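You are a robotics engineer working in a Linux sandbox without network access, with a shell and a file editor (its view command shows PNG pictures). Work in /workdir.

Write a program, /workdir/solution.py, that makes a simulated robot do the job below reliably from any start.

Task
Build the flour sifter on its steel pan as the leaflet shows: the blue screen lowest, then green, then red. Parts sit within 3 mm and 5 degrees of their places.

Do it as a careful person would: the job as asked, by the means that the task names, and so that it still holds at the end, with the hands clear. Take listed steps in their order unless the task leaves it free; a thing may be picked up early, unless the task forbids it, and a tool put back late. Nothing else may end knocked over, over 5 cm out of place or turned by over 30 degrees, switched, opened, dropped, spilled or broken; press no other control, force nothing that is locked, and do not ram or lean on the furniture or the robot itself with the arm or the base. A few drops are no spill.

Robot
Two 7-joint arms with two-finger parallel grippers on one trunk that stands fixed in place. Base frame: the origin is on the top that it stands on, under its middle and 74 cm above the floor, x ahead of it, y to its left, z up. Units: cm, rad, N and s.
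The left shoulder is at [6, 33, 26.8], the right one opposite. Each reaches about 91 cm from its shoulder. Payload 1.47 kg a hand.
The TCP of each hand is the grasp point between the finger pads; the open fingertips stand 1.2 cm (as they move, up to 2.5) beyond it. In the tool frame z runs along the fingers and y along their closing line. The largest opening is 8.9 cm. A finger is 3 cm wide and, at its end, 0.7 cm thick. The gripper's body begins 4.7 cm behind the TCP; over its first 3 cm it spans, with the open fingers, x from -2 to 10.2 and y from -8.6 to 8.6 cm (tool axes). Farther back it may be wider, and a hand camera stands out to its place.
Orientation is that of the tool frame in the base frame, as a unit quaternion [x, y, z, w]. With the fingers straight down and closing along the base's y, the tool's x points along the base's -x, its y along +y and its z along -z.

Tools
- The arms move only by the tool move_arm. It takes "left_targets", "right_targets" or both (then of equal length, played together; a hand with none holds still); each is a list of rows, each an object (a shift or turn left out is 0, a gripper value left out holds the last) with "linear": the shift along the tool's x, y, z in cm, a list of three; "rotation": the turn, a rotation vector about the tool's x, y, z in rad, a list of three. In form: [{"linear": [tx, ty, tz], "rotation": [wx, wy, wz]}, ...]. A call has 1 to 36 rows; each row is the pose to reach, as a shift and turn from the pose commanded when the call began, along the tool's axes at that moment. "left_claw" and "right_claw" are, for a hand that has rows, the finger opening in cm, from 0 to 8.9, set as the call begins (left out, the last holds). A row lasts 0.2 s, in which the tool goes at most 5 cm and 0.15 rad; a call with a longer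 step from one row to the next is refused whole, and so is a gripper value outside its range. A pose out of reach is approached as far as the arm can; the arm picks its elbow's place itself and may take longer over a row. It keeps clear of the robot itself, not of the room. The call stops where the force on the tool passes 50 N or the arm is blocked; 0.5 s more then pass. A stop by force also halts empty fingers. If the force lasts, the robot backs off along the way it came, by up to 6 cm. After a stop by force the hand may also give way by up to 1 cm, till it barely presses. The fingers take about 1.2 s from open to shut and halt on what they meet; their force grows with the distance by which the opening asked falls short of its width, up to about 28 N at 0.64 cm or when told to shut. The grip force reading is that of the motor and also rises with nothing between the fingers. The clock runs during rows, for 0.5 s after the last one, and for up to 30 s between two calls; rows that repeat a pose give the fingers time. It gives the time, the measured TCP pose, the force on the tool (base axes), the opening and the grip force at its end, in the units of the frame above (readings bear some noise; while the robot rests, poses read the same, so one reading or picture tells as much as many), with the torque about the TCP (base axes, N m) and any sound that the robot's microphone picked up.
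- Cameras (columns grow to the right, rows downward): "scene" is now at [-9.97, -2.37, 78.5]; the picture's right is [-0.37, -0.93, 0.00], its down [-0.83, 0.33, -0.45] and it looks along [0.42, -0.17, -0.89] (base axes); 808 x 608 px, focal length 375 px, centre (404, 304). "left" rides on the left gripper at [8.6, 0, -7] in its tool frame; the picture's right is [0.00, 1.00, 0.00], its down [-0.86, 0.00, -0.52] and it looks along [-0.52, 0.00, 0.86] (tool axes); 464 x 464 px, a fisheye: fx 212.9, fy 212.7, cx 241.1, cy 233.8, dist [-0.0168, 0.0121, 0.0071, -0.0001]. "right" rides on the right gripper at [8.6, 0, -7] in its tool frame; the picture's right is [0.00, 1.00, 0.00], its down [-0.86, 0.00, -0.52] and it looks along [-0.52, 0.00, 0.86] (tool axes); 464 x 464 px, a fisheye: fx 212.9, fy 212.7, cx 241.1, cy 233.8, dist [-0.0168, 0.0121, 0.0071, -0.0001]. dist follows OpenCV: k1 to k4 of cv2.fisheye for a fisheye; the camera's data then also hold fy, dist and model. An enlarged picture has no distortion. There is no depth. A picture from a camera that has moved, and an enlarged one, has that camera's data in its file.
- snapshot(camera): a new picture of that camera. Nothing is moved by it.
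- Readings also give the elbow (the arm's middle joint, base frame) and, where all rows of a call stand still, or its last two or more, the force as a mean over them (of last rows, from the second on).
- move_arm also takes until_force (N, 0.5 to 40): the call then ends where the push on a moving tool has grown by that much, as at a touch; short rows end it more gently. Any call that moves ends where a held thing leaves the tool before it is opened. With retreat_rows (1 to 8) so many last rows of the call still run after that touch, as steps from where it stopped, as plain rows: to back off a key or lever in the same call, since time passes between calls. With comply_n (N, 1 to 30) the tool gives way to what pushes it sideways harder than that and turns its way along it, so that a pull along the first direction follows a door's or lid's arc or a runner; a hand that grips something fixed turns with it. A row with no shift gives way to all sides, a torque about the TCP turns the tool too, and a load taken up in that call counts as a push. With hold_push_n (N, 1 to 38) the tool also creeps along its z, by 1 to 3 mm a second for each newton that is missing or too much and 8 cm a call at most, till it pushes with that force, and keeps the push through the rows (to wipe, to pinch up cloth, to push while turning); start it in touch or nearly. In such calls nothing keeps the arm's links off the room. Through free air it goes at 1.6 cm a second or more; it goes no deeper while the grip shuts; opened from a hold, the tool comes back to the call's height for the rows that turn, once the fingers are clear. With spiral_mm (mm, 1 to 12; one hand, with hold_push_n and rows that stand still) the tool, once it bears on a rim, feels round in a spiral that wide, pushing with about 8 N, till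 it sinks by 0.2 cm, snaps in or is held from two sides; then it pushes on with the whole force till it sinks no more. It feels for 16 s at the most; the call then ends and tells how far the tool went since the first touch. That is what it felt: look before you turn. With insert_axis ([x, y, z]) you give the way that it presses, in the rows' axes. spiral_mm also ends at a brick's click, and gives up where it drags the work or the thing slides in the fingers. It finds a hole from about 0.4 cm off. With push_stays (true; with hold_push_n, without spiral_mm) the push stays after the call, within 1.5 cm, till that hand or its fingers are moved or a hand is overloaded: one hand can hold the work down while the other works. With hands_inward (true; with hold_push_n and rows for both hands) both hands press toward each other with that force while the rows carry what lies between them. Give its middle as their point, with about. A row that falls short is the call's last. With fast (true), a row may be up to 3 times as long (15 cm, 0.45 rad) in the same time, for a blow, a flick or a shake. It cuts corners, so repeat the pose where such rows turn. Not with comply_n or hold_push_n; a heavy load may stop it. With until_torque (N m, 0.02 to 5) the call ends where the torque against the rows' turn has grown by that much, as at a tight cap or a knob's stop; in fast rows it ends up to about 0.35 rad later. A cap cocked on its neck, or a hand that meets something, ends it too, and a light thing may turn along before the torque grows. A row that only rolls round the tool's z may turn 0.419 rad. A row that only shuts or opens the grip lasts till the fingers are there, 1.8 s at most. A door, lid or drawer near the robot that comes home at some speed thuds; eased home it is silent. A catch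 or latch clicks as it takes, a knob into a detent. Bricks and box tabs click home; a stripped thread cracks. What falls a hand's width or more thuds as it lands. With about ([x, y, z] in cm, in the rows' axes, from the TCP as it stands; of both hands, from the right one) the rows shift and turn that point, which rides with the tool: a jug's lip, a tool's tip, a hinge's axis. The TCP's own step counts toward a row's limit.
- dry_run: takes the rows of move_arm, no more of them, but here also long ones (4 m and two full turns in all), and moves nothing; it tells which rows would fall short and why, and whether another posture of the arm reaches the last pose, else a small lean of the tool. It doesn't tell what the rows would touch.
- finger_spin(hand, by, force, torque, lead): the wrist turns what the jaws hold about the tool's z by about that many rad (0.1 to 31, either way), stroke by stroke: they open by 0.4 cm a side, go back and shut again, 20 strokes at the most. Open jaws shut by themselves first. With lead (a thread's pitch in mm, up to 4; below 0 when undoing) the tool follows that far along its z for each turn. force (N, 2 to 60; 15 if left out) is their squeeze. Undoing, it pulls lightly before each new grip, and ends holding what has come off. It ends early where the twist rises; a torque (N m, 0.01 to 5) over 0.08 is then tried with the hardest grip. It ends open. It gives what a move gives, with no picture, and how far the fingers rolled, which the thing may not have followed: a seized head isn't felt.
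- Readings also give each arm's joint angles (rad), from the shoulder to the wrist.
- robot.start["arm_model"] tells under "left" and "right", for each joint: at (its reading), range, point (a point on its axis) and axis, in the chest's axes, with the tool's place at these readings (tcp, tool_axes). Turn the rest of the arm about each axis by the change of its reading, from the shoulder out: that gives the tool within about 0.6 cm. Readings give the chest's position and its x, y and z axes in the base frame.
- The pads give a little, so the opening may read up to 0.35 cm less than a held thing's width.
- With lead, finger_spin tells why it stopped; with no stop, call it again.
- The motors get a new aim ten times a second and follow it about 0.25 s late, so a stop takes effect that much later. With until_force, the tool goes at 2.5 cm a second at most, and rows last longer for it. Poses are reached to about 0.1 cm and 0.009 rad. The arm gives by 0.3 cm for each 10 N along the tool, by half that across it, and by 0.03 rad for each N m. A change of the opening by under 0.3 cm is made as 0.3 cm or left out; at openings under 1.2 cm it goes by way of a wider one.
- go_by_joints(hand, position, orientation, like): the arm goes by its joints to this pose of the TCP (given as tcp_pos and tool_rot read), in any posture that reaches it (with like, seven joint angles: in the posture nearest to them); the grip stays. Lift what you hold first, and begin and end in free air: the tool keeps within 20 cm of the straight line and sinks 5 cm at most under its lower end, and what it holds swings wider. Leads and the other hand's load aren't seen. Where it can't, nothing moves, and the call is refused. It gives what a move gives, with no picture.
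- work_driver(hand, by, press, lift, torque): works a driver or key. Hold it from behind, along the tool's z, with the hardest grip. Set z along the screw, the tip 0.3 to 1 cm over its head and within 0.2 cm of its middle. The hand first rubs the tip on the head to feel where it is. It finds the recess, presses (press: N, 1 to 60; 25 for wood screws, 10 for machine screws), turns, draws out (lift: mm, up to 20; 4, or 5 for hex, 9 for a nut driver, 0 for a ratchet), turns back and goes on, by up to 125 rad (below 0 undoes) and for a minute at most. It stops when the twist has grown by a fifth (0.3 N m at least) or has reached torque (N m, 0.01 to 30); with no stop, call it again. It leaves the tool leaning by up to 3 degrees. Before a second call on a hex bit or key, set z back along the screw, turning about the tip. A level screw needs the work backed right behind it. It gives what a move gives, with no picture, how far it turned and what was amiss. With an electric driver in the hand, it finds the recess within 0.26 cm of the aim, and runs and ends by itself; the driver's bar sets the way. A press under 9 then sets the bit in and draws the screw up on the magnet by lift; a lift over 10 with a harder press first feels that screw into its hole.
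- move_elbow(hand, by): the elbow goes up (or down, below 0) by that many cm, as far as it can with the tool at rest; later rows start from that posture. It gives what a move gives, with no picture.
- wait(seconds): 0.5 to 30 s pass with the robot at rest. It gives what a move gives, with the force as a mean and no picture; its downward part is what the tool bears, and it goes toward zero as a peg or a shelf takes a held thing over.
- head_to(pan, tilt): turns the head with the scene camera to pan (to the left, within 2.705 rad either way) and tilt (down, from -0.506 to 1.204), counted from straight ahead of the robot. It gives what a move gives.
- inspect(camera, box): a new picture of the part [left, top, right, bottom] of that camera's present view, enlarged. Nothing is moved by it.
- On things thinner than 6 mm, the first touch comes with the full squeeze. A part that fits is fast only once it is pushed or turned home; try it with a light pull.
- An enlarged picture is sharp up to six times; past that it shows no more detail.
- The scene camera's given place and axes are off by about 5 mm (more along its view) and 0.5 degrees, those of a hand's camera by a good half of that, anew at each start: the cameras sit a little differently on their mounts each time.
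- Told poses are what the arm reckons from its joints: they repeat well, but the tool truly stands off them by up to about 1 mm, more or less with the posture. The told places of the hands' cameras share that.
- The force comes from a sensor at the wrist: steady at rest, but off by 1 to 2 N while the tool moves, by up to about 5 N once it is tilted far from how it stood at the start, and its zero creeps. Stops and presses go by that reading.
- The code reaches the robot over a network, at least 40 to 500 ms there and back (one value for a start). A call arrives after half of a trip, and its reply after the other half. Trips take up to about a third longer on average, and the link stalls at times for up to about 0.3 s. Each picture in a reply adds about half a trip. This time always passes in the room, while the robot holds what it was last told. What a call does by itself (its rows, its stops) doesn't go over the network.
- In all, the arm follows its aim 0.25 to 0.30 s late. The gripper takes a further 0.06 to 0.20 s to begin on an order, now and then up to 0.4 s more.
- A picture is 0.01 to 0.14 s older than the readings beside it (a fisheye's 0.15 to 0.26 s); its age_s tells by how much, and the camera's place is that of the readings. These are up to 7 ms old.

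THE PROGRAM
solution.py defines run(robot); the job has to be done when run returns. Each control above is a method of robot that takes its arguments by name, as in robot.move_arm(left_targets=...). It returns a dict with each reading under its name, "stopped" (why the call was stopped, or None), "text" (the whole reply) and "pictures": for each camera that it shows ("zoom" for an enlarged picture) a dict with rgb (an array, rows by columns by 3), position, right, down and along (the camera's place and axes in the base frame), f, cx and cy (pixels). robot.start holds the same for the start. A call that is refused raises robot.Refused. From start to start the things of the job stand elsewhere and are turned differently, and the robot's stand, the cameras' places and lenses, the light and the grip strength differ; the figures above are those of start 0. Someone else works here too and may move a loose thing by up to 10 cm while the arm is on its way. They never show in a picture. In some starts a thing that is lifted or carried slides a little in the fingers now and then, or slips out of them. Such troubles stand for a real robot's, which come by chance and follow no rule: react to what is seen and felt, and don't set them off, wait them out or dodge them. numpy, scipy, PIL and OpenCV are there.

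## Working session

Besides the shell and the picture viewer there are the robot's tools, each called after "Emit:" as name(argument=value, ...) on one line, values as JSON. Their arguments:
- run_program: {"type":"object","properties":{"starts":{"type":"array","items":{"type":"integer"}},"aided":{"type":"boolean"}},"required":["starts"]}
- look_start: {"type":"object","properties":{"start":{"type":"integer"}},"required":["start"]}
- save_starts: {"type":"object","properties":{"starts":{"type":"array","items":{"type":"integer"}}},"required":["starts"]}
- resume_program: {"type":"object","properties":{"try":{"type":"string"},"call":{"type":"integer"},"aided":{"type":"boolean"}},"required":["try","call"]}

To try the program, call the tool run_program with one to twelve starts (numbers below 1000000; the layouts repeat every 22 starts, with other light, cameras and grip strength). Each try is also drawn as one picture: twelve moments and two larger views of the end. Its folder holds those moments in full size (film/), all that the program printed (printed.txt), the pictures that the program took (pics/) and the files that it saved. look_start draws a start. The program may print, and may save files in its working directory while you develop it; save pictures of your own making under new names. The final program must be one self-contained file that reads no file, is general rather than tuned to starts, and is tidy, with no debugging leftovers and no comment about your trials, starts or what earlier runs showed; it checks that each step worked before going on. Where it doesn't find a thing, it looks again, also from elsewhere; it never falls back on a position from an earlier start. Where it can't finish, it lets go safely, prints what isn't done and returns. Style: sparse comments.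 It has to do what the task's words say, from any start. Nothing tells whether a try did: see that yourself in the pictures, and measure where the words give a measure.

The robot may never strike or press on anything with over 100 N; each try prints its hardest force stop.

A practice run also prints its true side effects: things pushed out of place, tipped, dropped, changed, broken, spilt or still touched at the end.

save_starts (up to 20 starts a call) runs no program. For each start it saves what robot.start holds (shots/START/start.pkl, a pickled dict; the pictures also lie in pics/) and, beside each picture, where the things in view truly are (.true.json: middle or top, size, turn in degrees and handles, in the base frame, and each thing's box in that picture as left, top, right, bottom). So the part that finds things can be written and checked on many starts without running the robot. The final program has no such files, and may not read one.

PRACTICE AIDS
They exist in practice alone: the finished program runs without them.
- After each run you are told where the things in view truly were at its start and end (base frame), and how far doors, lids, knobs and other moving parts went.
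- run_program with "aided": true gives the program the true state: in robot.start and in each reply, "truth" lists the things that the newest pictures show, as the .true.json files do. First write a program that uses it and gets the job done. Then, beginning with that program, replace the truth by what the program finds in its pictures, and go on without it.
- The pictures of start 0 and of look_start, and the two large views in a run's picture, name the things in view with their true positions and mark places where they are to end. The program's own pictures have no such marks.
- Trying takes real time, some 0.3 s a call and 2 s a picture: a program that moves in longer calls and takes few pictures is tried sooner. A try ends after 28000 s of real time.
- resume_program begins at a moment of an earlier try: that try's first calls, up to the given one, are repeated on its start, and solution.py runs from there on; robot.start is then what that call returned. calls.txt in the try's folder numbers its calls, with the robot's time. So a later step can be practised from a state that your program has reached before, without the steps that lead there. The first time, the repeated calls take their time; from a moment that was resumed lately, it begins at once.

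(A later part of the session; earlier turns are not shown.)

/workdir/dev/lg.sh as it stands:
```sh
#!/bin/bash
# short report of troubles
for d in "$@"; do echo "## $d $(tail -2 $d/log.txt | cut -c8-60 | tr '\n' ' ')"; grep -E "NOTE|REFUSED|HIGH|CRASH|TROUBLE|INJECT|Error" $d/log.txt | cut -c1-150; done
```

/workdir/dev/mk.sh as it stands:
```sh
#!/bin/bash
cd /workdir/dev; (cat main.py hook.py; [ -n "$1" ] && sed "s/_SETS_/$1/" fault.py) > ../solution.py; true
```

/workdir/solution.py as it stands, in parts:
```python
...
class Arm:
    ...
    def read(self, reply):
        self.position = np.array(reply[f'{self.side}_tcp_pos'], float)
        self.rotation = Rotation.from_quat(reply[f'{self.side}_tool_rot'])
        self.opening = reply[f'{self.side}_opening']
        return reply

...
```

```bash
cd /workdir; sed -n 500,1100p dev/main.py
```

```text
                                          orientation=attitude(pose).as_quat().tolist(),
                                          like=[-float(np.radians(degrees)), -0.3, 0, 2.1, 0, 1.3, 0]))

    @property
    def outward(self):
        return np.degrees(OUTWARD[self.side] * self.azimuth(self.position))

    def rise(self):
        """Up, and in toward the shoulder as far as that height needs, or else away from the trunk."""
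        pose = self.pose
        if pose[2] < 29:
            up, high = at_height(pose, max(pose[2], 21)), at_height(pose, 31)
            spoke = pose[:2] - SHOULDER[self.side]
            inward = high + np.r_[spoke * (np.clip(norm(spoke), 28, 52) / norm(spoke) - 1), 0, 0, 0]
            forward = high + [10, 0, 0, 0, 0]
            ways = [[up, inward], [up, forward], [forward]]
            self.move(*next((way for way in ways if self.reaches(*way)), ways[0]))

    def ready(self):
        self.rise()
        if self.outward > 75:
            self.swing(60, 42)
        self.swing(-10, 34)

    def park(self):
        self.rise()
        if self.outward < -25:
            self.swing(-10, 34)
        if self.outward < 55:
            self.swing(60, 42)
        if self.outward < 135:
            self.swing(140, 48)

    def overview(self):
        return Overview(self.robot.snapshot(camera=self.side)['pictures'][self.side])

    def zoom(self, point, radius):
        lens = dict(self.lens, position=self.to_base(self.eye),
                    **{key: self.rotation.apply(axis) for key, axis in self.mount.items()})
        middle, half = project(lens, point), lens['f'] * radius / norm(point - lens['position'])
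        box = np.clip(np.r_[middle - half, middle + half], 0, len(lens['rgb']))
        return self.robot.inspect(camera=self.side, box=[int(edge) for edge in box])['pictures']['zoom']


View = namedtuple('View', 'arm pose')


@dataclass
class Plan:
    arm: Arm
    part: Part
    hold: np.ndarray   # the part's foot in the tool frame
    grasp: np.ndarray  # pose at the part
    put: np.ndarray    # pose at the stack

    @property
    def lookout(self):
        return raised(self.grasp, self.part.shape.height - self.part.shape.tip + 4.5)

    def check_grip(self):
        if abs(self.arm.opening - self.part.shape.width) > 0.25:
            raise Trouble(f'the {self.part.name} is not between the fingers')


class Job:
    def __init__(self, robot):
        self.robot = robot
        self.arms = [Arm(robot, side) for side in OUTWARD]
        self.calibration = Calibration()
        self.built = 1
        self.loose = []
        self.clutter = []
        self.leaflets = None
        self.stack_known = False
        self.tried = []    # plans for the next part
        self.ghosts = []   # parts that were not confirmed by a close look
        self.carried = None
        self.stack_in_doubt = False

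    # What is known of the table

    @property
    def stack(self):
        return self.calibration['rim']

    def level(self, index):
        name, foot = ORDER[index]
        return Part(name, np.r_[self.stack, foot])

    @property
    def top(self):
        return max(foot + SHAPES[name].height for name, foot in ORDER[:self.built])

    def wanted(self, name):
        return sum(name == other for other, _ in ORDER[self.built:]) - sum(name == part.name for part in self.loose)

    def complete(self):
        return self.stack_known and all(self.wanted(name) <= 0 for name in SHAPES)

    def on_stack(self, part):
        return norm(part.at[:2] - self.stack) < 4.4

    def gaps(self, poses, points, but=None, stack=True):
        """How far tool-frame points stay off each thing on the table, at each of these poses."""
        points = np.array([pose[:3] + attitude(pose).apply(points) for pose in poses])
        posts = [(*part.at[:2], part.shape.radius, part.at[2] + part.shape.height)
                 for part in self.loose if part is not but]
        posts += [(*thing, 22.0) for thing in self.clutter]
        posts = np.array(posts + TRUNK + [(*self.stack, 4.4, self.top)] * stack)
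        x, y, z = points.T[..., None]
        gaps = [np.maximum(np.hypot(x - posts[:, 0], y - posts[:, 1]) - posts[:, 2], z - posts[:, 3])]
        if self.leaflets:
            foot, spans = self.leaflets
            gaps.append(foot + 18.5 - x)
            gaps += [np.max([(foot - x) * 0.85 + z * 0.52, low - y, y - high], 0) for low, high in spans]
        return np.hstack([gap.min(0) for gap in gaps])

    def behind_stack(self, place, eye):
        sight = np.linspace(place, place + (eye[:2] - place) * self.top / eye[2], 20)
        return self.stack_known and norm(sight - self.stack, axis=1).min() < 4.5

    def take_in(self, view):
        """Adds the missing parts that a picture shows."""
        for part in view.parts():
            if self.leaflets:
                foot, spans = self.leaflets
                if part.at[0] > foot and any(low - 3 < part.at[1] < high + 3 for low, high in spans):
                    continue
            if (self.behind_stack(part.at[:2], view.pic['position'])
                    or any(norm(part.at - other.at) < 4 for other in self.loose)
                    or sum(norm(part.at - other.at) < 2.5 for other in self.ghosts) > 1):
                continue
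            if part.name == 'pan' and not self.stack_known:
                self.calibration.stack_moved(part.at)
                self.stack_known = True
            elif self.wanted(part.name) > 0:
                self.loose.append(part)
        self.clutter = [thing for thing in self.clutter if thing[2] > 5.5 or all(
            norm(part.at[:2] - thing[:2]) > 5.5 for part in self.loose + [self.level(0)])]

    def find_stack(self, view):
        """Finds the stack's rim again, where it was or near by."""
        eye = view.pic['position']
        filled = ring_mean(view.grey(self.top), 0, 3.8) > 0.6
        rims = [at + self.top * UP for _, at in peaks(view.rims(self.top) * filled * view.seen, 0.55)]
        rims = [at for at in rims if all(norm(np.cross(part.at + 2 * UP - eye, at - eye)) > 3 * norm(at - eye)
                                         for part in self.loose)]
        nearest = min(rims, key=lambda at: norm(at[:2] - self.stack), default=None)
        if nearest is not None and 2.2 < norm(nearest[:2] - self.stack) < 14:
            self.calibration.stack_moved(nearest)

    def survey(self):
        """Looks over the table with the head."""
        for arm in self.arms:
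            arm.park()
        self.robot.head_to(pan=-0.05, tilt=1.05)
        view = Overview(self.robot.inspect(camera='scene', box=[170, 135, 670, 490])['pictures']['zoom'])
        self.loose = []
        self.leaflets = self.leaflets or view.leaflets()
        self.clutter = [thing for thing in view.clutter() if not self.behind_stack(thing[:2], view.pic['position'])]
        self.take_in(view)
        return view

    def search(self):
        """Looks with the hands' cameras for what is still missing."""
        for arm, (degrees, reach) in product(self.arms[::-1], ((60, 34), (20, 34), (-25, 44), (-65, 32))):
            if self.complete():
                return
            self.make_room(arm)
            arm.rise()
            arm.swing(degrees, reach)
            self.take_in(arm.overview())

    # Measuring with a hand's camera; places are as that camera sees them

    def offset(self, arm):
        return arm.rotation.apply(self.calibration[arm.side])

    def locate(self, arm, guess, span, depth=1.2, sure=False, askew=False, behind=None):
        shape, offset = guess.shape, self.offset(arm)
        wall = [(4.05, 4.5, 0, self.top + 0.1)]

        def hides(points):
            points = points - offset
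            hidden = in_hand(arm.to_tool(points), arm.opening)
            if shape is SWEEPER and arm.opening < shape.width + 0.2:
                hidden[:] = False
            if shape.inside and self.on_stack(guess):
                hidden |= in_solids(points - np.r_[self.stack, 0], wall)
            if behind:
                load = behind.part.shape
                hidden |= in_solids(points - arm.to_base(behind.hold), [(0, load.radius + 0.3, -0.3, load.height)])
            return hidden

        pic = arm.zoom(guess.at + shape.height / 2 * UP, max(radius for radius, _ in shape.edges) + span + 0.7)
        fits = [fit_edges(pic, guess, span, depth, hides)]
        if askew:
            fits += [fit_tilted(pic, replace(guess, tilt=tilt), hides) for tilt in (np.zeros(3), *circle(0.55, 0, 6))]
        found, score = max(fits, key=lambda fit: fit[1] - 0.1 * norm(fit[0].tilt))
        return found if score > (0.46 if sure or shape is SWEEPER else 0.33) else None

    def locate_load(self, plan):
        """Where the carried part is seen, in the tool frame."""
        arm, name = plan.arm, plan.part.name
        plan.check_grip()
        found = self.locate(arm, Part(name, arm.to_base(plan.hold) + self.offset(arm)), 1.0)
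        if not found:
            raise Trouble(f'the {name} is not seen upright in the fingers')
        return arm.to_tool(found.at)

    def locate_rim(self, arm):
        """The middle of the stack's rim; the pan's and the frames' look alike."""
        foot = (self.top - PAN.height) * UP
        guess = Part('pan', foot + np.r_[self.stack, 0] + self.offset(arm))
        found = self.locate(arm, guess, 1.8, 0.18, behind=self.carried)
        if not found:
            raise Trouble('the stack is not seen where it was')
        if norm(found.at - guess.at) > 0.6 + 3 * self.calibration.doubt(arm.side):
            self.calibration.stack_moved(found.at)
        self.calibration.update(found.at - foot, 0.04, rim=np.eye(3, 2), **{arm.side: arm.rotation.as_matrix()})
        return found.at + PAN.height * UP

    def locate_seat(self, arm):
        """Where the next part's foot is to go, and the way from there to the pan's axis."""
        (below, below_foot), (name, foot) = ORDER[self.built - 1:self.built + 1]
        seat = self.locate_rim(arm) + (foot - self.top) * UP
        axis = seat + np.r_[self.calibration['pan'] - self.stack, 0]
        if name == 'sweeper':
            step = (foot - below_foot) * UP
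            screen = self.locate(arm, Part(below, seat - step), 0.4, 0.18, behind=self.carried)
            if not screen:
                raise Trouble(f'the {below} is not seen in the stack')
            seat = screen.at + step
        return seat, (axis - seat) * [1, 1, 0]

    # Planning

    def route(self, arm, start, end, points, but=None, shares=(0.3, 0.5, 0.7)):
        """A way to `end`, clear of the things on the table, that keeps low for one of these shares of it."""
        def way(height, share, bulge):
            bend = at_height(start + share * (end - start), height) + [bulge, 0, 0, 0, 0]
            crest = at_height(bend, max(height, end[2] + 1))
            return [at_height(start, height), bend, crest, crest, at_height(end, crest[2]), end]

        def cost(way):
            poses = trace([start, *way], 3, 0.3)
            crowding = np.maximum(2 - self.gaps(poses, points, but), 0) ** 2
            return crowding.sum() + 0.002 * poses[:, 2].sum() + sum(np.isinf(arm.strain(pose)) for pose in poses)

        heights = np.arange(min(start[2], end[2]), 32, 2.0)
        return min((way(*choice) for choice in product(heights, shares, (0, 8, 18))), key=cost)

    def viewpoint(self, put):
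        """The pose from which the camera looks down into the stack, past the part in the fingers."""
        yaw, lean = put[3:]
        view = raised(put, self.top + 2 - 10 * lean - ORDER[self.built][1])
        view[:2] -= (5.5 + 6 * lean) * np.array([np.cos(yaw), np.sin(yaw)])
        return view

    def plans(self, name):
        """Ways to take a part of this name and put it on the stack, the best first."""
        shape, seat = SHAPES[name], self.level(self.built).at
        parts = [part for part in self.loose if part.name == name]
        parts = [part for part in parts if self.on_stack(part)] or parts
        hand, rated = hand_points(shape.width + 2.2), []
        for arm, offset, lean in product(self.arms, {shape.offset, -shape.offset}, (0, -0.35)):
            hold = [0, offset, FINGERTIP] - attitude([0, 0, 0, 0, lean]).inv().apply((shape.tip - 0.8 * lean) * UP)
            puts = [arm.bringing(hold, seat, yaw, lean) for yaw in YAWS]
            costs = np.array([max(arm.strain(put), arm.strain(self.viewpoint(put)))
                              - 2 * min(3, self.gaps([put, self.viewpoint(put)], hand, stack=False).min())
                              + sum(0.3 * (abs(old.put[3] - put[3]) < 0.4) for old in self.tried if old.arm is arm)
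                              for put in puts])
            for part, yaw in product(parts, YAWS):
                sideways, tilt, _ = Rotation.from_euler('Z', -yaw).apply(part.tilt)
                grasp = arm.bringing(hold, part.at, yaw, lean - tilt)
                totals = costs + [0.3 * abs(put[3] - grasp[3]) for put in puts] + arm.strain(grasp)
                room = self.gaps([grasp], hand, part, not self.on_stack(part)).min()
                if np.isfinite(totals.min()) and room > -0.3:
                    cost = totals.min() + 30 * abs(sideways) - 2 * min(3, room) - 0.5 * (arm.outward < 100)
                    cost += 12 * abs(lean) * (shape is FRAME)  # a curved wall twists between leaning pads
                    cost += sum(2 * np.exp(-(old.grasp[3] - grasp[3]) ** 2) + 1 for old in self.tried
                                if old.arm is arm and norm(old.part.at - part.at) < 3)
                    rated.append((cost, Plan(arm, part, hold, grasp, puts[totals.argmin()])))
        return [plan for _, plan in sorted(rated, key=lambda entry: entry[0])]

    def approach(self, arm, goal):
        """A way for the empty hand, which comes down only near its goal."""
        return [*self.route(arm, goal, at_height(arm.pose, 21), hand_points(4.4), shares=[0.3])[-2::-1], goal]

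    def carry(self, plan):
        shape = plan.part.shape
        load = plan.hold + attitude(plan.grasp).inv().apply(circle(shape.radius, -0.5, 12))
        start, points = raised(plan.grasp, 3), np.vstack([hand_points(shape.width), load])
        return [start, *self.route(plan.arm, start, self.viewpoint(plan.put), points, plan.part)]

    def make_room(self, arm):
        for other in self.arms:
            if other is not arm:
                other.park()

    def by_turns(self, options):
        """Goes through the best options of each arm, with that arm standing ready."""
        for arm in dict.fromkeys(option.arm for option in options):
            self.make_room(arm)
            arm.ready()
            yield from [option for option in options if option.arm is arm][:20]

    def choose(self, name):
        for plan in self.by_turns(self.plans(name)):
            self.tried.append(plan)
            if plan.arm.reaches(*self.approach(plan.arm, plan.lookout), plan.grasp,
                                *self.carry(plan), raised(plan.put, 5), plan.put):
                return plan
        self.ghosts += [part for part in self.loose if part.name == name]
        raise Trouble(f'no {name} is found within reach')

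    def look_down_on_stack(self):
        """Takes an empty hand over the stack."""
        place, hand = np.r_[self.stack, self.checking_height(0) + 2], hand_points(4.4)
        views = [View(arm, arm.pose_at(place, yaw, 0)) for arm, yaw in product(self.arms, YAWS)]
        views.sort(key=lambda view: view.arm.strain(view.pose) + 10 * self.calibration.doubt(view.arm.side)
                   - 2 * min(3, self.gaps([view.pose], hand).min()))
        for arm, pose in self.by_turns(views):
            way = self.approach(arm, pose)
            if arm.reaches(*way):
                arm.grip(4.4)
                arm.move(*way)
                return arm
        raise Trouble('the stack is out of reach')

    # The steps

    def pick(self, plan):
        arm, part, shape = plan.arm, plan.part, plan.part.shape
        arm.grip(shape.width + (1.2 if self.on_stack(part) else 2.2))
        arm.move(*self.approach(arm, plan.lookout))
        found = self.locate(arm, part.shifted(self.offset(arm)), 2.0)
        if not found:
            self.ghosts.append(part)
            raise Trouble(f'the {part.name} is not where it was')
        self.calibration.update((found.at - part.at)[2:], 0.1, **{arm.side: arm.rotation.as_matrix()[2:]})
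        part.at = found.at - self.offset(arm)
        plan.grasp = arm.bringing(plan.hold, part.at, *plan.grasp[3:])
        over = raised(plan.grasp, shape.height - shape.tip + 1.5)
        if not arm.reaches(over, plan.grasp):
            raise Trouble(f'the {part.name} is out of reach from this side')
        arm.move(over)
        if arm.lower(plan.grasp):
            raise Trouble(f'the fingers met something on the way down to the {part.name}')
        arm.grip(0)
        plan.check_grip()
        self.carried = plan

    def seat(self, plan, seat, held):
        """Lowers the part till it bears; tells whether it went home."""
        arm, shape = plan.arm, plan.part.shape
        put = arm.bringing(held, seat, *plan.put[3:])
        spoke = put[:2] - SHOULDER[arm.side]
        put[:2] -= CREEP * spoke / norm(spoke)
        hover = raised(put, shape.entry + 0.9)
        arm.move(at_height(put, max(arm.position[2], hover[2])), hover)
        touched = arm.lower(raised(put, -0.6))
        plan.check_grip()
        if touched and (arm.to_base(held) - seat)[2] > 0.25 * shape.entry:
            held = self.locate_load(plan)  # it may have slid in the fingers
        return touched and (arm.to_base(held) - seat)[2] < 0.3 * shape.entry

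    def place(self, plan):
        arm, part = plan.arm, plan.part
        self.stack_in_doubt = True
        arm.move(*self.carry(plan))
        for attempt in range(4):
            seat, inward = self.locate_seat(arm)
            held = self.locate_load(plan)
            if attempt == 0:
                centred = slice(0 if part.shape is FRAME else 1, 2)
                self.calibration.update((held - plan.hold)[centred], 0.2, **{arm.side: np.eye(3)[centred]})
            # The joints have play: aim toward the pan's axis, so that it doesn't add up.
            nudge = circle(0.1, 0, 3)[attempt - 1] if attempt else inward * 0.1 / max(norm(inward), 0.1)
            if self.seat(plan, seat + nudge, held):
                break
            self.calibration.rim_touched()
            view = self.viewpoint(plan.put)
            arm.move(at_height(arm.pose, view[2]), view)
        else:
            raise Trouble(f'the {part.name} does not go home')
        arm.grip(part.shape.width + 1.0)
        self.carried = None
        self.loose.remove(part)
        arm.move(at_height(arm.pose, self.checking_height(arm.pose[4])))
        found = self.locate(arm, Part(part.name, seat), 1.0, sure=True)
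        if not found or not found.sits_at(seat):
            raise Trouble(f'the {part.name} does not sit in its place')
        self.count_built(arm)
        self.stack_in_doubt = False

    def count_built(self, arm):
        self.built += 1
        self.tried = []
        if self.built < len(ORDER):
            self.calibration.rim_touched()
            self.locate_rim(arm)

    def checking_height(self, lean):
        part = self.level(self.built)
        return max(self.top, part.at[2] + part.shape.height) + FINGERTIP + 5 - 10 * lean

    def check_stack(self):
        """Looks whether the stack is clear, or the next part is on it already, home or lying loose."""
        arm, part = self.look_down_on_stack(), self.level(self.built)
        seat, rise = part.at + self.offset(arm), part.shape.entry / 2
        below = self.level(self.built - 1).shifted(self.offset(arm))
        uncovered = part.shape is LID and self.locate(arm, below, 1.0)  # from above, the open stack resembles the lid
        if self.wanted(part.name) > 0 and not uncovered:
            found = (self.locate(arm, Part(part.name, seat), 1.0, sure=True)
                     or self.locate(arm, Part(part.name, seat + rise * UP), 2.0, rise + 0.6, askew=True))
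            if found and found.sits_at(seat):
                return self.count_built(arm)
            if found:
                return self.loose.append(found.shifted(-self.offset(arm)))
        self.locate_rim(arm)

    def set_down(self, plan):
        """Takes the carried part back to where it stood."""
        arm = plan.arm
        try:
            arm.move(at_height(arm.pose, max(arm.position[2], self.viewpoint(plan.put)[2])), *self.carry(plan)[-2::-1])
        except Trouble as trouble:
            print(trouble)
        if arm.opening > 0.25:
            arm.lower(at_height(arm.pose, plan.grasp[2] - 0.6))

    def let_go(self):
        if self.carried:
            self.carried.arm.grip(0)
            if self.carried.arm.opening > 0.25:
                self.set_down(self.carried)
            self.carried = None
        for arm in self.arms:
            if arm.opening < 2.4 and arm.position[2] < 29:
                arm.grip(arm.opening + 1.2)
            arm.rise()

    def take_stock(self):
        self.let_go()
        view = self.survey()
        self.search()
        if self.stack_in_doubt and not self.succeeds(self.check_stack):
            self.find_stack(view)
            raise Trouble('the stack is not clear to build on')
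        if not self.complete():
            self.ghosts = []
        if not self.stack_known:
            raise Trouble('the pan is not found')

    def add_part(self):
        plan = self.choose(ORDER[self.built][0])
        self.pick(plan)
        self.place(plan)

    def withdraw(self):
        self.let_go()
        for arm in self.arms:
            arm.park()

    def succeeds(self, step):
        try:
            step()
        except (Trouble, self.robot.Refused) as trouble:
            print(trouble)
            return False
        return True

    def build(self):
        in_order, setbacks = False, [0] * len(ORDER)
        while self.built < len(ORDER) and setbacks[self.built] < 8:
            index = self.built
            in_order = self.succeeds(self.add_part if in_order else self.take_stock)
            setbacks[index] += not in_order
        if not any(self.succeeds(self.withdraw) for _ in range(3)):
            print('The hands could not be taken clear.')


def run(robot):
    job = Job(robot)
    job.build()
    left = [name for name, _ in ORDER[job.built:]]
    print('Not done: ' + ', '.join(left) if left else 'The sifter is built.')
```

```bash
cd /workdir; dev/lg.sh runs/025*; grep -i route runs/025_start178/log.txt | head -40; cat dev/hook.py
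```

```text
## runs/025_start176 The sifter is built. cpu 19.2 
## runs/025_start178 The sifter is built. cpu 17.7 
## runs/025_start179 The sifter is built. cpu 17.3 
## runs/025_start180 Not done: sweeper, lid cpu 31.3 
 449.3 TROUBLE the frame is not seen upright in the fingers
 508.9    seat False [-0.06  0.    0.8 ] HIGH
 514.7    seat False [-0.04 -0.02  0.82] HIGH
 521.2    seat False [ 0.08 -0.05 -0.41] HIGH
 561.5 TROUBLE no sweeper is found within reach
 572.5 TROUBLE no sweeper is found within reach
 605.9 TROUBLE no sweeper is found within reach
 615.4 TROUBLE no sweeper is found within reach
 617.4 TROUBLE no sweeper is found within reach
 651.9 TROUBLE no sweeper is found within reach
 660.7 TROUBLE no sweeper is found within reach
 662.7 TROUBLE no sweeper is found within reach
## runs/025_start181 The sifter is built. cpu 17.8 
## runs/025_start182 The sifter is built. cpu 14.2 
  91.1    NOTE move_arm stopped in row 7 (right hand): the held thing left the tool; the commanded pose is now the measured one []
## runs/025_start183 The sifter is built. cpu 14.9 
## runs/025_start184 The sifter is built. cpu 17.4 
  26.8    route [ 36. -16.  12.] [ 37. -19.  12.] [ 40. -27.  21.] gap 6.5 cpu 0.06
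  36.5    route [ 36. -17.   9.] [ 40. -22.   9.] [ 42. -25.  10.] gap 3.7 cpu 0.24
  50.9    route [  7. -19.   9.] [ 34. -21.   9.] [ 40. -27.  21.] gap 1.9 cpu 0.07
  63.0    route [  7. -20.   8.] [ 22. -27.   8.] [ 30. -45.   9.] gap 1.9 cpu 0.28
  89.5    route [23. -3. 27.] [28.  6. 27.] [40. 27. 21.] gap -0.9 cpu 0.08
 100.0    route [23. -5.  9.] [29. -8.  9.] [31. -9. 10.] gap 3.3 cpu 0.23
 125.2    route [20. 19. 11.] [34.  5. 11.] [ 40. -27.  21.] gap 4.5 cpu 0.08
 136.5    route [20. 18.  9.] [21. 23.  9.] [21. 25. 10.] gap 2.0 cpu 0.19
 154.2    route [40.  3. 11.] [40. -6. 11.] [ 40. -27.  21.] gap 5.1 cpu 0.08
 164.4    route [41.  2. 10.] [ 34. -16.  10.] [ 31. -23.   9.] gap 2.5 cpu 0.25
 179.2    route [ 24. -35.  11.] [ 37. -32.  11.] [ 39. -27.  21.] gap 5.5 cpu 0.06
 188.9    route [ 24. -36.   8.] [ 36. -40.   8.] [ 47. -44.   9.] gap 2.3 cpu 0.23
 223.6    route [15. -7. 29.] [22.  3. 29.] [40. 27. 21.] gap -0.9 cpu 0.08
 234.3    route [15. -8.  8.] [24. -4.  8.] [34.  0. 10.] gap 1.5 cpu 0.21
 262.1    route [ 37. -36.  11.] [ 38. -33.  11.] [ 39. -27.  21.] gap 5.7 cpu 0.06
 270.8    route [ 37. -37.  10.] [ 33. -19.  10.] [ 31. -11.  12.] gap 1.5 cpu 0.24
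 288.3    route [14.  7. 11.] [21. -3. 11.] [ 40. -27.  21.] gap 5.4 cpu 0.08
 298.4    route [13.  7.  8.] [19.  1.  8.] [ 31. -11.  12.] gap 1.5 cpu 0.22
 316.7    route [38. 14. 11.] [38.  2. 11.] [ 39. -27.  21.] gap 2.5 cpu 0.07
 327.4    route [37. 13.  9.] [36.  5.  9.] [ 34. -14.  13.] gap 1.5 cpu 0.25
 344.7    route [ 31. -23.  11.] [ 34. -24.  11.] [ 40. -27.  21.] gap 4.6 cpu 0.05
 353.3    route [ 31. -23.  14.] [ 31. -20.  14.] [ 31. -11.  15.] gap 1.5 cpu 0.19
 371.5    route [ 30. -44.  11.] [ 41. -39.  11.] [ 39. -27.  21.] gap 5.9 cpu 0.06
 380.5    route [ 30. -44.   6.] [ 31. -21.   6.] [ 31. -11.  15.] gap 1.5 cpu 0.23
 397.9    route [22. 22. 11.] [35.  8. 11.] [ 39. -27.  21.] gap 4.0 cpu 0.07
 409.2    route [21. 21.  7.] [36.  4.  7.] [ 34. -14.  17.] gap 1.5 cpu 0.21
 427.5    route [ 46. -43.  11.] [ 44. -38.  11.] [ 39. -27.  21.] gap 6.5 cpu 0.06
 436.6    route [ 46. -44.  10.] [ 35. -21.  10.] [ 31. -11.  19.] gap 1.5 cpu 0.23
 467.2    route [ 21. -20.  27.] [27. -6. 27.] [40. 27. 21.] gap -0.9 cpu 0.07
 478.5    route [ 21. -21.   8.] [ 24. -15.   8.] [32. -3. 19.] gap 1.5 cpu 0.17
 506.9    route [ 42. -24.  12.] [ 41. -25.  12.] [ 40. -27.  21.] gap 6.3 cpu 0.04
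 515.7    route [ 42. -25.  15.] [ 36. -18.  15.] [ 31. -11.  19.] gap 1.5 cpu 0.16


# ---------------- development logging ----------------
import builtins, pickle, time, traceback
np.set_printoptions(precision=2, suppress=True, linewidth=200)
_S = dict(n=0, t=0, truth=None, robot=None)
def print(*a):
    if isinstance(a[0], Exception): a = ('TROUBLE', *a)
    with open('log.txt', 'a') as f: builtins.print('%6.1f' % _S['t'], *a, file=f)
def _keep(tag, pic, **kw):
    _S['n'] += 1; d = dict(pic, truth=_S['truth'], **kw); d['rgb'] = cv2.imencode('.png', pic['rgb'])[1]
    pickle.dump(d, open('d%03d_%s.pkl' % (_S['n'], tag), 'wb'))
class _Robot:
    def __init__(s, r): s.r = r; s.start = r.start; s.Refused = r.Refused
    def __getattr__(s, k):
        f = getattr(s.r, k)
        def g(**a):
            try: o = f(**a)
            except s.Refused as e: print('   REFUSED', k, str(e)[:200]); raise
            _S['t'] = o.get('time_s', _S['t']); _S['truth'] = o.get('truth')
            if k == 'dry_run':
                if not o['text'].startswith('every'): print('   dry:', o['text'][:160])
            else:
                ex = [l for l in o['text'].split('\n') if 'heard' in l or 'as far as' in l]
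                if ex or (o.get('stopped') and 'until_force' not in a): print('   NOTE', k, o.get('stopped'), [e[:200] for e in ex])
            return o
        return g
_fit, _loc, _L = fit_edges, Job.locate, []
def fit_edges(pic, guess, span, depth, hides):
    r = _fit(pic, guess, span, depth, hides); _L.append((r[1], pic, r[0])); return r
def _locate(s, arm, guess, span, *a, **k):
    _L.clear(); r = _loc(s, arm, guess, span, *a, **k); sc, pic, f = max(_L, key=lambda e: e[0] + (e[2] is r)); name = guess.name.split()[0]
    _keep('fit_' + name, pic, guess=guess.at, at=f.at, tilt=f.tilt, score=sc, span=span)
    print('   fit', _S['n'], name, f.at, 'd', f.at - guess.at, 'tilt', np.degrees(f.tilt[:2]).round(1), 'f', round(pic['f']), 'score %.2f' % sc); return r
Job.locate = _locate
_ov = Overview.__init__
def _init(s, pic): _keep('view', pic); _ov(s, pic)
Overview.__init__ = _init
def _wrap(cls, name, after):
    f = getattr(cls, name)
    def g(s, *a, **k):
        r = f(s, *a, **k); after(s, r, *a); return r
    setattr(cls, name, g)
_wrap(Job, 'take_in', lambda s, r, v: print('  view', _S['n'], 'stack', s.stack, ' '.join(f'{p.name}{p.at[:2].round()}' for p in s.loose), 'missing', [n for n in SHAPES if s.wanted(n) > 0]))
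_wrap(Job, 'survey', lambda s, r: print('  leaflets', s.leaflets, 'clutter', np.round(s.clutter).tolist()))
_wrap(Job, 'choose', lambda s, p, n: print('==', s.built, n, p.arm.side, 'grasp', p.grasp, 'put', p.put, 'clear %.1f' % s.gaps([p.grasp], hand_points(p.part.shape.width + 2.2), p.part).min(), ))
_wrap(Job, 'locate_load', lambda s, r, p, *_: print('   held', r - p.hold - s.calibration[p.arm.side], 'o', p.arm.opening))
_wrap(Job, 'seat', lambda s, r, p, seat, held: print('   seat', r, p.arm.to_base(held) - seat, '' if r else 'HIGH'))
def _drift(s, r, arm):
    T = _S['truth'] or []; pan = [t['centre'] for t in T if 'pan' in t['name']]; fr = [t['centre'] for t in T if 'frame' in t['name'] and abs(t['foot_top_z'][1] - s.top) < .3 and norm(t['centre'][:2] - s.stack) < 2]
    print('   drift', s.stack - s.calibration['pan'], 'true', (np.array(fr[0]) - pan[0])[:2] if pan and fr else '')
_wrap(Job, 'locate_rim', _drift)
def _err(tag):
    def f(s, r, *w):
        e = s.position - w[-1][:3]; a = s.azimuth(s.position); c, n = np.cos(a), np.sin(a)
        with open('err.txt', 'a') as o: builtins.print(tag, s.side, bool(r), e[0] * c + e[1] * n, e[1] * c - e[0] * n, e[2], file=o)
    return f
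_wrap(Arm, 'lower', _err('lower')); _wrap(Arm, 'move', _err('move'))
_run = run
def run(robot):
    t = time.process_time()
    try: _run(_Robot(robot))
    except Exception: print('CRASH', traceback.format_exc()); builtins.print('CRASH')
    print('cpu %.1f' % (time.process_time() - t))
_route = Job.route
def _r(s, arm, start, end, points, but=None, **k):
    t = time.process_time(); w = _route(s, arm, start, end, points, but, **k); _S['route'] = (w, s.gaps(trace([start, *w], 3, .3), points, but).min(), time.process_time() - t); return w
Job.route = _r
_mv = Arm.move
def _m(s, *way, **k):
    r = _S.get('route')
    if r and len(way) >= len(r[0]) and any(way[-2] is p for p in r[0]): print('   route', r[0][0][:3].round(), r[0][1][:3].round(), r[0][-1][:3].round(), 'gap %.1f cpu %.2f' % r[1:])
    return _mv(s, *way, **k)
Arm.move = _m
```

```bash
cd /workdir; awk '$1>425 && $1<580' runs/025_start180/log.txt | cut -c1-220; cat dev/scr.py
```

```text
 425.3 == 7 frame left grasp [ 6.44 19.11  4.63 -1.31 -0.35] put [45.59 30.48 14.13 -1.31 -0.35] clear 4.4
 428.0    route [ 6. 19. 11.] [34. 22. 11.] [40. 27. 21.] gap 4.2 cpu 0.05
 433.8    fit 42 frame [ 9.78 19.98 -0.35] d [-0.7  -0.94  0.02] tilt [-0.4 -0.4] f 436 score 0.65
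 440.1    route [ 6. 18.  8.] [33. 26.  8.] [45. 34. 20.] gap 2.7 cpu 0.21
 445.4    fit 43 pan [49.66 32.31  6.25] d [0.03 0.   0.02] tilt [-0.2 -0.4] f 392 score 0.63
 445.4    drift [0.08 0.02] true [0. 0.]
 445.4    fit 44 frame [48.59 34.61 15.98] d [-0.21 -0.68  0.36] tilt [ 0.3 -0.5] f 360 score 0.44
 445.4    held [ 0.45  0.37 -0.54] o 0.68
 449.3    fit 45 frame [49.32 31.83 10.07] d [-0.45 -1.15  0.54] tilt [-0.2 -0.3] f 360 score 0.29
 449.3 TROUBLE the frame is not seen upright in the fingers
 450.5    route [ 6. 18.  8.] [33. 26.  8.] [45. 34. 20.] gap 2.7 cpu 0.20
 472.0   view 46 stack [49.36 32.38] red screen[ 27. -16.] lid[44. -3.] frame[10. 21.] sweeper[ 49. -30.] missing []
 472.0   leaflets (np.float64(49.40000000000005), [array([-17.4,  24.8]), array([50.6, 59.4])]) clutter [[70.0, 59.0, 3.0], [52.0, 59.0, 1.0], [43.0, 54.0, 2.0], [37.0, 44.0, 4.0], [35.0, 53.0, 2.0]]
 480.5    route [49. 32. 21.] [46. 31. 21.] [39. 27. 21.] gap 5.5 cpu 0.02
 483.4    fit 47 pan [49.7  32.78  6.28] d [ 0.08  0.15 -0.02] tilt [ 0.1 -0.3] f 702 score 0.80
 483.4    drift [0.09 0.05] true [0.1 0.1]
 486.9 == 7 frame left grasp [ 9.96 16.4   4.63 -0.26 -0.35] put [51.27 28.67 14.13  0.26 -0.35] clear 5.0
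 488.6    route [10. 16. 13.] [27. 20. 13.] [39. 27. 21.] gap 4.5 cpu 0.05
 493.1    fit 48 frame [ 9.77 19.82 -0.38] d [-0.64 -0.99 -0.01] tilt [ 0.1 -0.6] f 435 score 0.67
 499.6    route [ 9. 15.  8.] [39. 19.  8.] [48. 28. 20.] gap 3.2 cpu 0.21
 504.9    fit 49 pan [49.49 32.84  6.24] d [0.02 0.12 0.02] tilt [ 0.2 -0.2] f 378 score 0.66
 504.9    drift [0.09 0.07] true [0.1 0.1]
 504.9    fit 50 frame [46.76 31.72 15.76] d [ 0.59 -0.22  0.44] tilt [0.3 0.1] f 359 score 0.49
 504.9    held [ 0.33  0.37 -0.59] o 0.6
 508.9    fit 51 frame [50.12 32.4  10.27] d [ 1.36 -0.61  0.76] tilt [0.3 0.4] f 360 score 0.41
 508.9    held [ 0.82  0.94 -1.11] o 0.6
 508.9    seat False [-0.06  0.    0.8 ] HIGH
 510.9    fit 52 pan [49.41 32.82  6.24] d [-0.06  0.07  0.02] tilt [ 0.3 -0.2] f 376 score 0.64
 510.9    drift [0.03 0.14] true [0.  0.1]
 510.9    fit 53 frame [46.82 31.6  15.83] d [ 0.65 -0.27  0.51] tilt [-0.   0.5] f 359 score 0.35
 510.9    held [ 0.35  0.43 -0.67] o 0.6
 514.7    fit 54 frame [49.88 32.51 10.14] d [ 1.05 -0.55  0.69] tilt [-0.1  0.4] f 360 score 0.34
 514.7    held [ 0.58  0.8  -0.95] o 0.6
 514.7    seat False [-0.04 -0.02  0.82] HIGH
 516.8    fit 55 pan [49.3  32.9   6.22] d [-0.12  0.09  0.  ] tilt [ 0.3 -0.2] f 373 score 0.62
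 516.8    drift [-0.08  0.21] true [-0.1  0.2]
 516.8    fit 56 frame [45.87 31.84 14.72] d [-0.33  0.02 -0.56] tilt [-0.4  0.1] f 359 score 0.35
 516.8    held [-0.09 -0.1   0.64] o 0.57
 521.2    seat False [ 0.08 -0.05 -0.41] HIGH
 522.8    fit 57 pan [49.48 32.84  6.24] d [ 0.18 -0.06  0.02] tilt [ 0.2 -0.1] f 373 score 0.65
 522.8    drift [0.08 0.16] true [0.1 0.2]
 522.8    fit 58 frame [45.81 31.85 14.63] d [-0.31 -0.01 -0.5 ] tilt [0.  0.2] f 360 score 0.35
 522.8    held [-0.11 -0.07  0.57] o 0.57
 527.2    seat True [-0.04 -0.02 -0.36] 
 530.2    fit 59 frame [49.68 32.6   9.14] d [ 0.19 -0.24 -0.  ] tilt [ 0.2 -0.5] f 624 score 0.68
 530.2    fit 60 pan [49.66 32.59  9.53] d [ 0.19 -0.25  0.01] tilt [ 0.2 -0.4] f 529 score 0.73
 530.2    drift [ 0.26 -0.06] true [ 0.2 -0.1]
 534.4 == 8 red screen left grasp [ 27.4  -16.2    3.2   -1.05   0.  ] put [49.54 32.33 13.7   0.    0.  ] clear 9.9
 536.2    route [ 27. -16.  11.] [31. -3. 11.] [39. 27. 21.] gap 5.0 cpu 0.07
 541.3    fit 61 red [ 27.02 -17.86  -0.28] d [-0.74 -1.54  0.01] tilt [-0.2 -0.2] f 538 score 0.68
 547.2    route [ 27. -18.   6.] [39. 17.  6.] [44. 32. 19.] gap 1.5 cpu 0.25
 552.9    fit 62 pan [49.8  32.54  9.64] d [-0.03 -0.04  0.03] tilt [ 0.1 -0.1] f 331 score 0.77
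 552.9    drift [ 0.24 -0.08] true [ 0.2 -0.1]
 552.9    fit 63 red [44.32 32.5  15.13] d [-0.16 -0.08  0.  ] tilt [ 0.1 -0.1] f 397 score 0.64
 552.9    held [-0.16  0.08 -0.  ] o 1.2
 558.7    seat True [ 0.05  0.07 -0.06] 
 561.5    fit 64 red [49.77 32.67 10.22] d [-0.03  0.14 -0.01] tilt [ 0.2 -0.4] f 695 score 0.66
 561.5    fit 65 pan [49.72 32.64  9.61] d [-0.1   0.08  0.  ] tilt [ 0.1 -0.4] f 551 score 0.73
 561.5    drift [ 0.15 -0.01] true [0.1 0. ]
 561.5 TROUBLE no sweeper is found within reach
 572.5   view 66 stack [49.44 32.38] lid[44. -3.] sweeper[ 49. -30.] missing []
 572.5   leaflets (np.float64(49.40000000000005), [array([-17.4,  24.8]), array([50.6, 59.4])]) clutter [[70.0, 59.0, 3.0], [52.0, 59.0, 1.0], [43.0, 54.0, 2.0], [37.0, 44.0, 4.0], [35.0, 53.0, 2.0]]
 572.5 TROUBLE no sweeper is found within reach
 574.4   view 67 stack [49.44 32.38] lid[44. -3.] missing ['sweeper']
 574.4   leaflets (np.float64(49.40000000000005), [array([-17.4,  24.8]), array([50.6, 59.4])]) clutter [[70.0, 59.0, 3.0], [52.0, 59.0, 1.0], [49.0, -30.0, 2.0], [43.0, 54.0, 2.0], [37.0, 44.0, 4.0], [35.0, 53.0, 2.0]]
 578.1   view 68 stack [49.44 32.38] lid[44. -3.] missing ['sweeper']

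# ---------------- scrambler ----------------
class _Mover(Job):
    target = None
    def level(s, i): return Part('pan', np.r_[s.target, 0]) if s.target is not None else Job.level(s, i)
    @property
    def top(s): return 0.1 if s.target is not None else 3.6
    def viewpoint(s, put): return raised(put, 6)
def _scramble(robot):
    rnd = np.random.default_rng(int(robot.start['pictures']['scene']['rgb'].sum()))
    m = _Mover(robot); m.take_stock()
    SHAPES['pan'] = replace(PAN, tip=1.7, offset=4.12, width=0.5)
    pan = Part('pan', np.r_[m.stack, 0]); everything = m.loose + [pan]
    lf = [t['centre'] for t in robot.start['truth'] if 'sifter leaflet' in t['name']][0]
    todo = [everything[i] for i in rnd.permutation(len(m.loose))[:_N_]]; todo.insert(len(todo) // 2, pan)
    for part in todo:
        for _ in range(3000):
            t = np.array([lf[0] + rnd.uniform(-56, -9), lf[1] + rnd.uniform(-38, 34)])
            if t[0] < 5 or t[0] > m.leaflets[0] - 5.5 and any(a - 6 < t[1] < b + 6 for a, b in m.leaflets[1]): continue
            if any(norm(t - p.at[:2]) < p.shape.radius + part.shape.radius + _GAP_ for p in everything if p is not part): continue
            if any(norm(t - c[:2]) < c[2] + 8 for c in m.clutter) or any(norm(t - c[:2]) < c[2] + 6.5 for c in TRUNK): continue
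            break
        m.target = t; m.calibration.state[:4] = [*t, *t]; name = part.name
        m.loose = everything; _pl = m.plans; m.plans = lambda n: [p for p in _pl(n) if p.part is part]
        try:
            plan = m.choose(name); m.pick(plan); a = plan.arm
            a.move(*m.carry(plan)); a.move(raised(plan.put, 1.5)); a.lower(raised(plan.put, -.6)); a.grip(part.shape.width + 1); m.carried = None
            a.move(raised(a.pose, 6)); part.at = np.r_[t, 0]; print('MOVED', name, t)
        except (Trouble, robot.Refused) as e:
            print('scramble:', str(e)); m.let_go()
            if 'within reach' not in str(e) and 'pan' not in name: everything.remove(part); m.loose = everything; m.target = None; m.calibration.state[:4] = [*pan.at[:2]] * 2; m.survey(); everything[:] = [p for p in everything] + [p for p in m.loose if all(norm(p.at - q.at) > 3 for q in everything)]
            elif 'within reach' not in str(e): break
        del m.plans; m.tried = []
    m.let_go(); SHAPES['pan'] = PAN
    for a in m.arms: a.park(); a.grip(8.9)
    return robot.wait(seconds=0.5)
_build = Job.build
def build(s):
    reply = _scramble(s.robot); print('SCRAMBLED')
    for a in s.arms: a.read(reply)
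    _build(s)
    for a in s.arms: pass
    s.robot.head_to(pan=float(np.arctan2(s.stack[1], s.stack[0] + 10)), tilt=1.05); T = s.robot.snapshot(camera='scene')['truth']
    pan = [t for t in T if 'sifter pan' in t['name']]
    P = sorted([t for t in T if any(k in t['name'] for k in ('sieve frame', 'screen', 'sweeper', 'sifter lid'))], key=lambda t: t['centre'][2])
    print('END', pan[0]['centre'] if pan else None, [(t['name'].split()[0][:4], t['centre'][2], round(float(norm(np.array(t['centre'][:2]) - pan[0]['centre'][:2])), 2)) for t in P] if pan else '')
Job.build = build
```

```bash
cd /workdir; dev/mk.sh; python3 -c "import ast;ast.parse(open('solution.py').read())"; tail -3 solution.py; df -h /workdir | tail -1
```

```text
    if r and len(way) >= len(r[0]) and any(way[-2] is p for p in r[0]): print('   route', r[0][0][:3].round(), r[0][1][:3].round(), r[0][-1][:3].round(), 'gap %.1f cpu %.2f' % r[1:])
    return _mv(s, *way, **k)
Arm.move = _m
/dev/vda        252G  6.2G   75G   8% /
```

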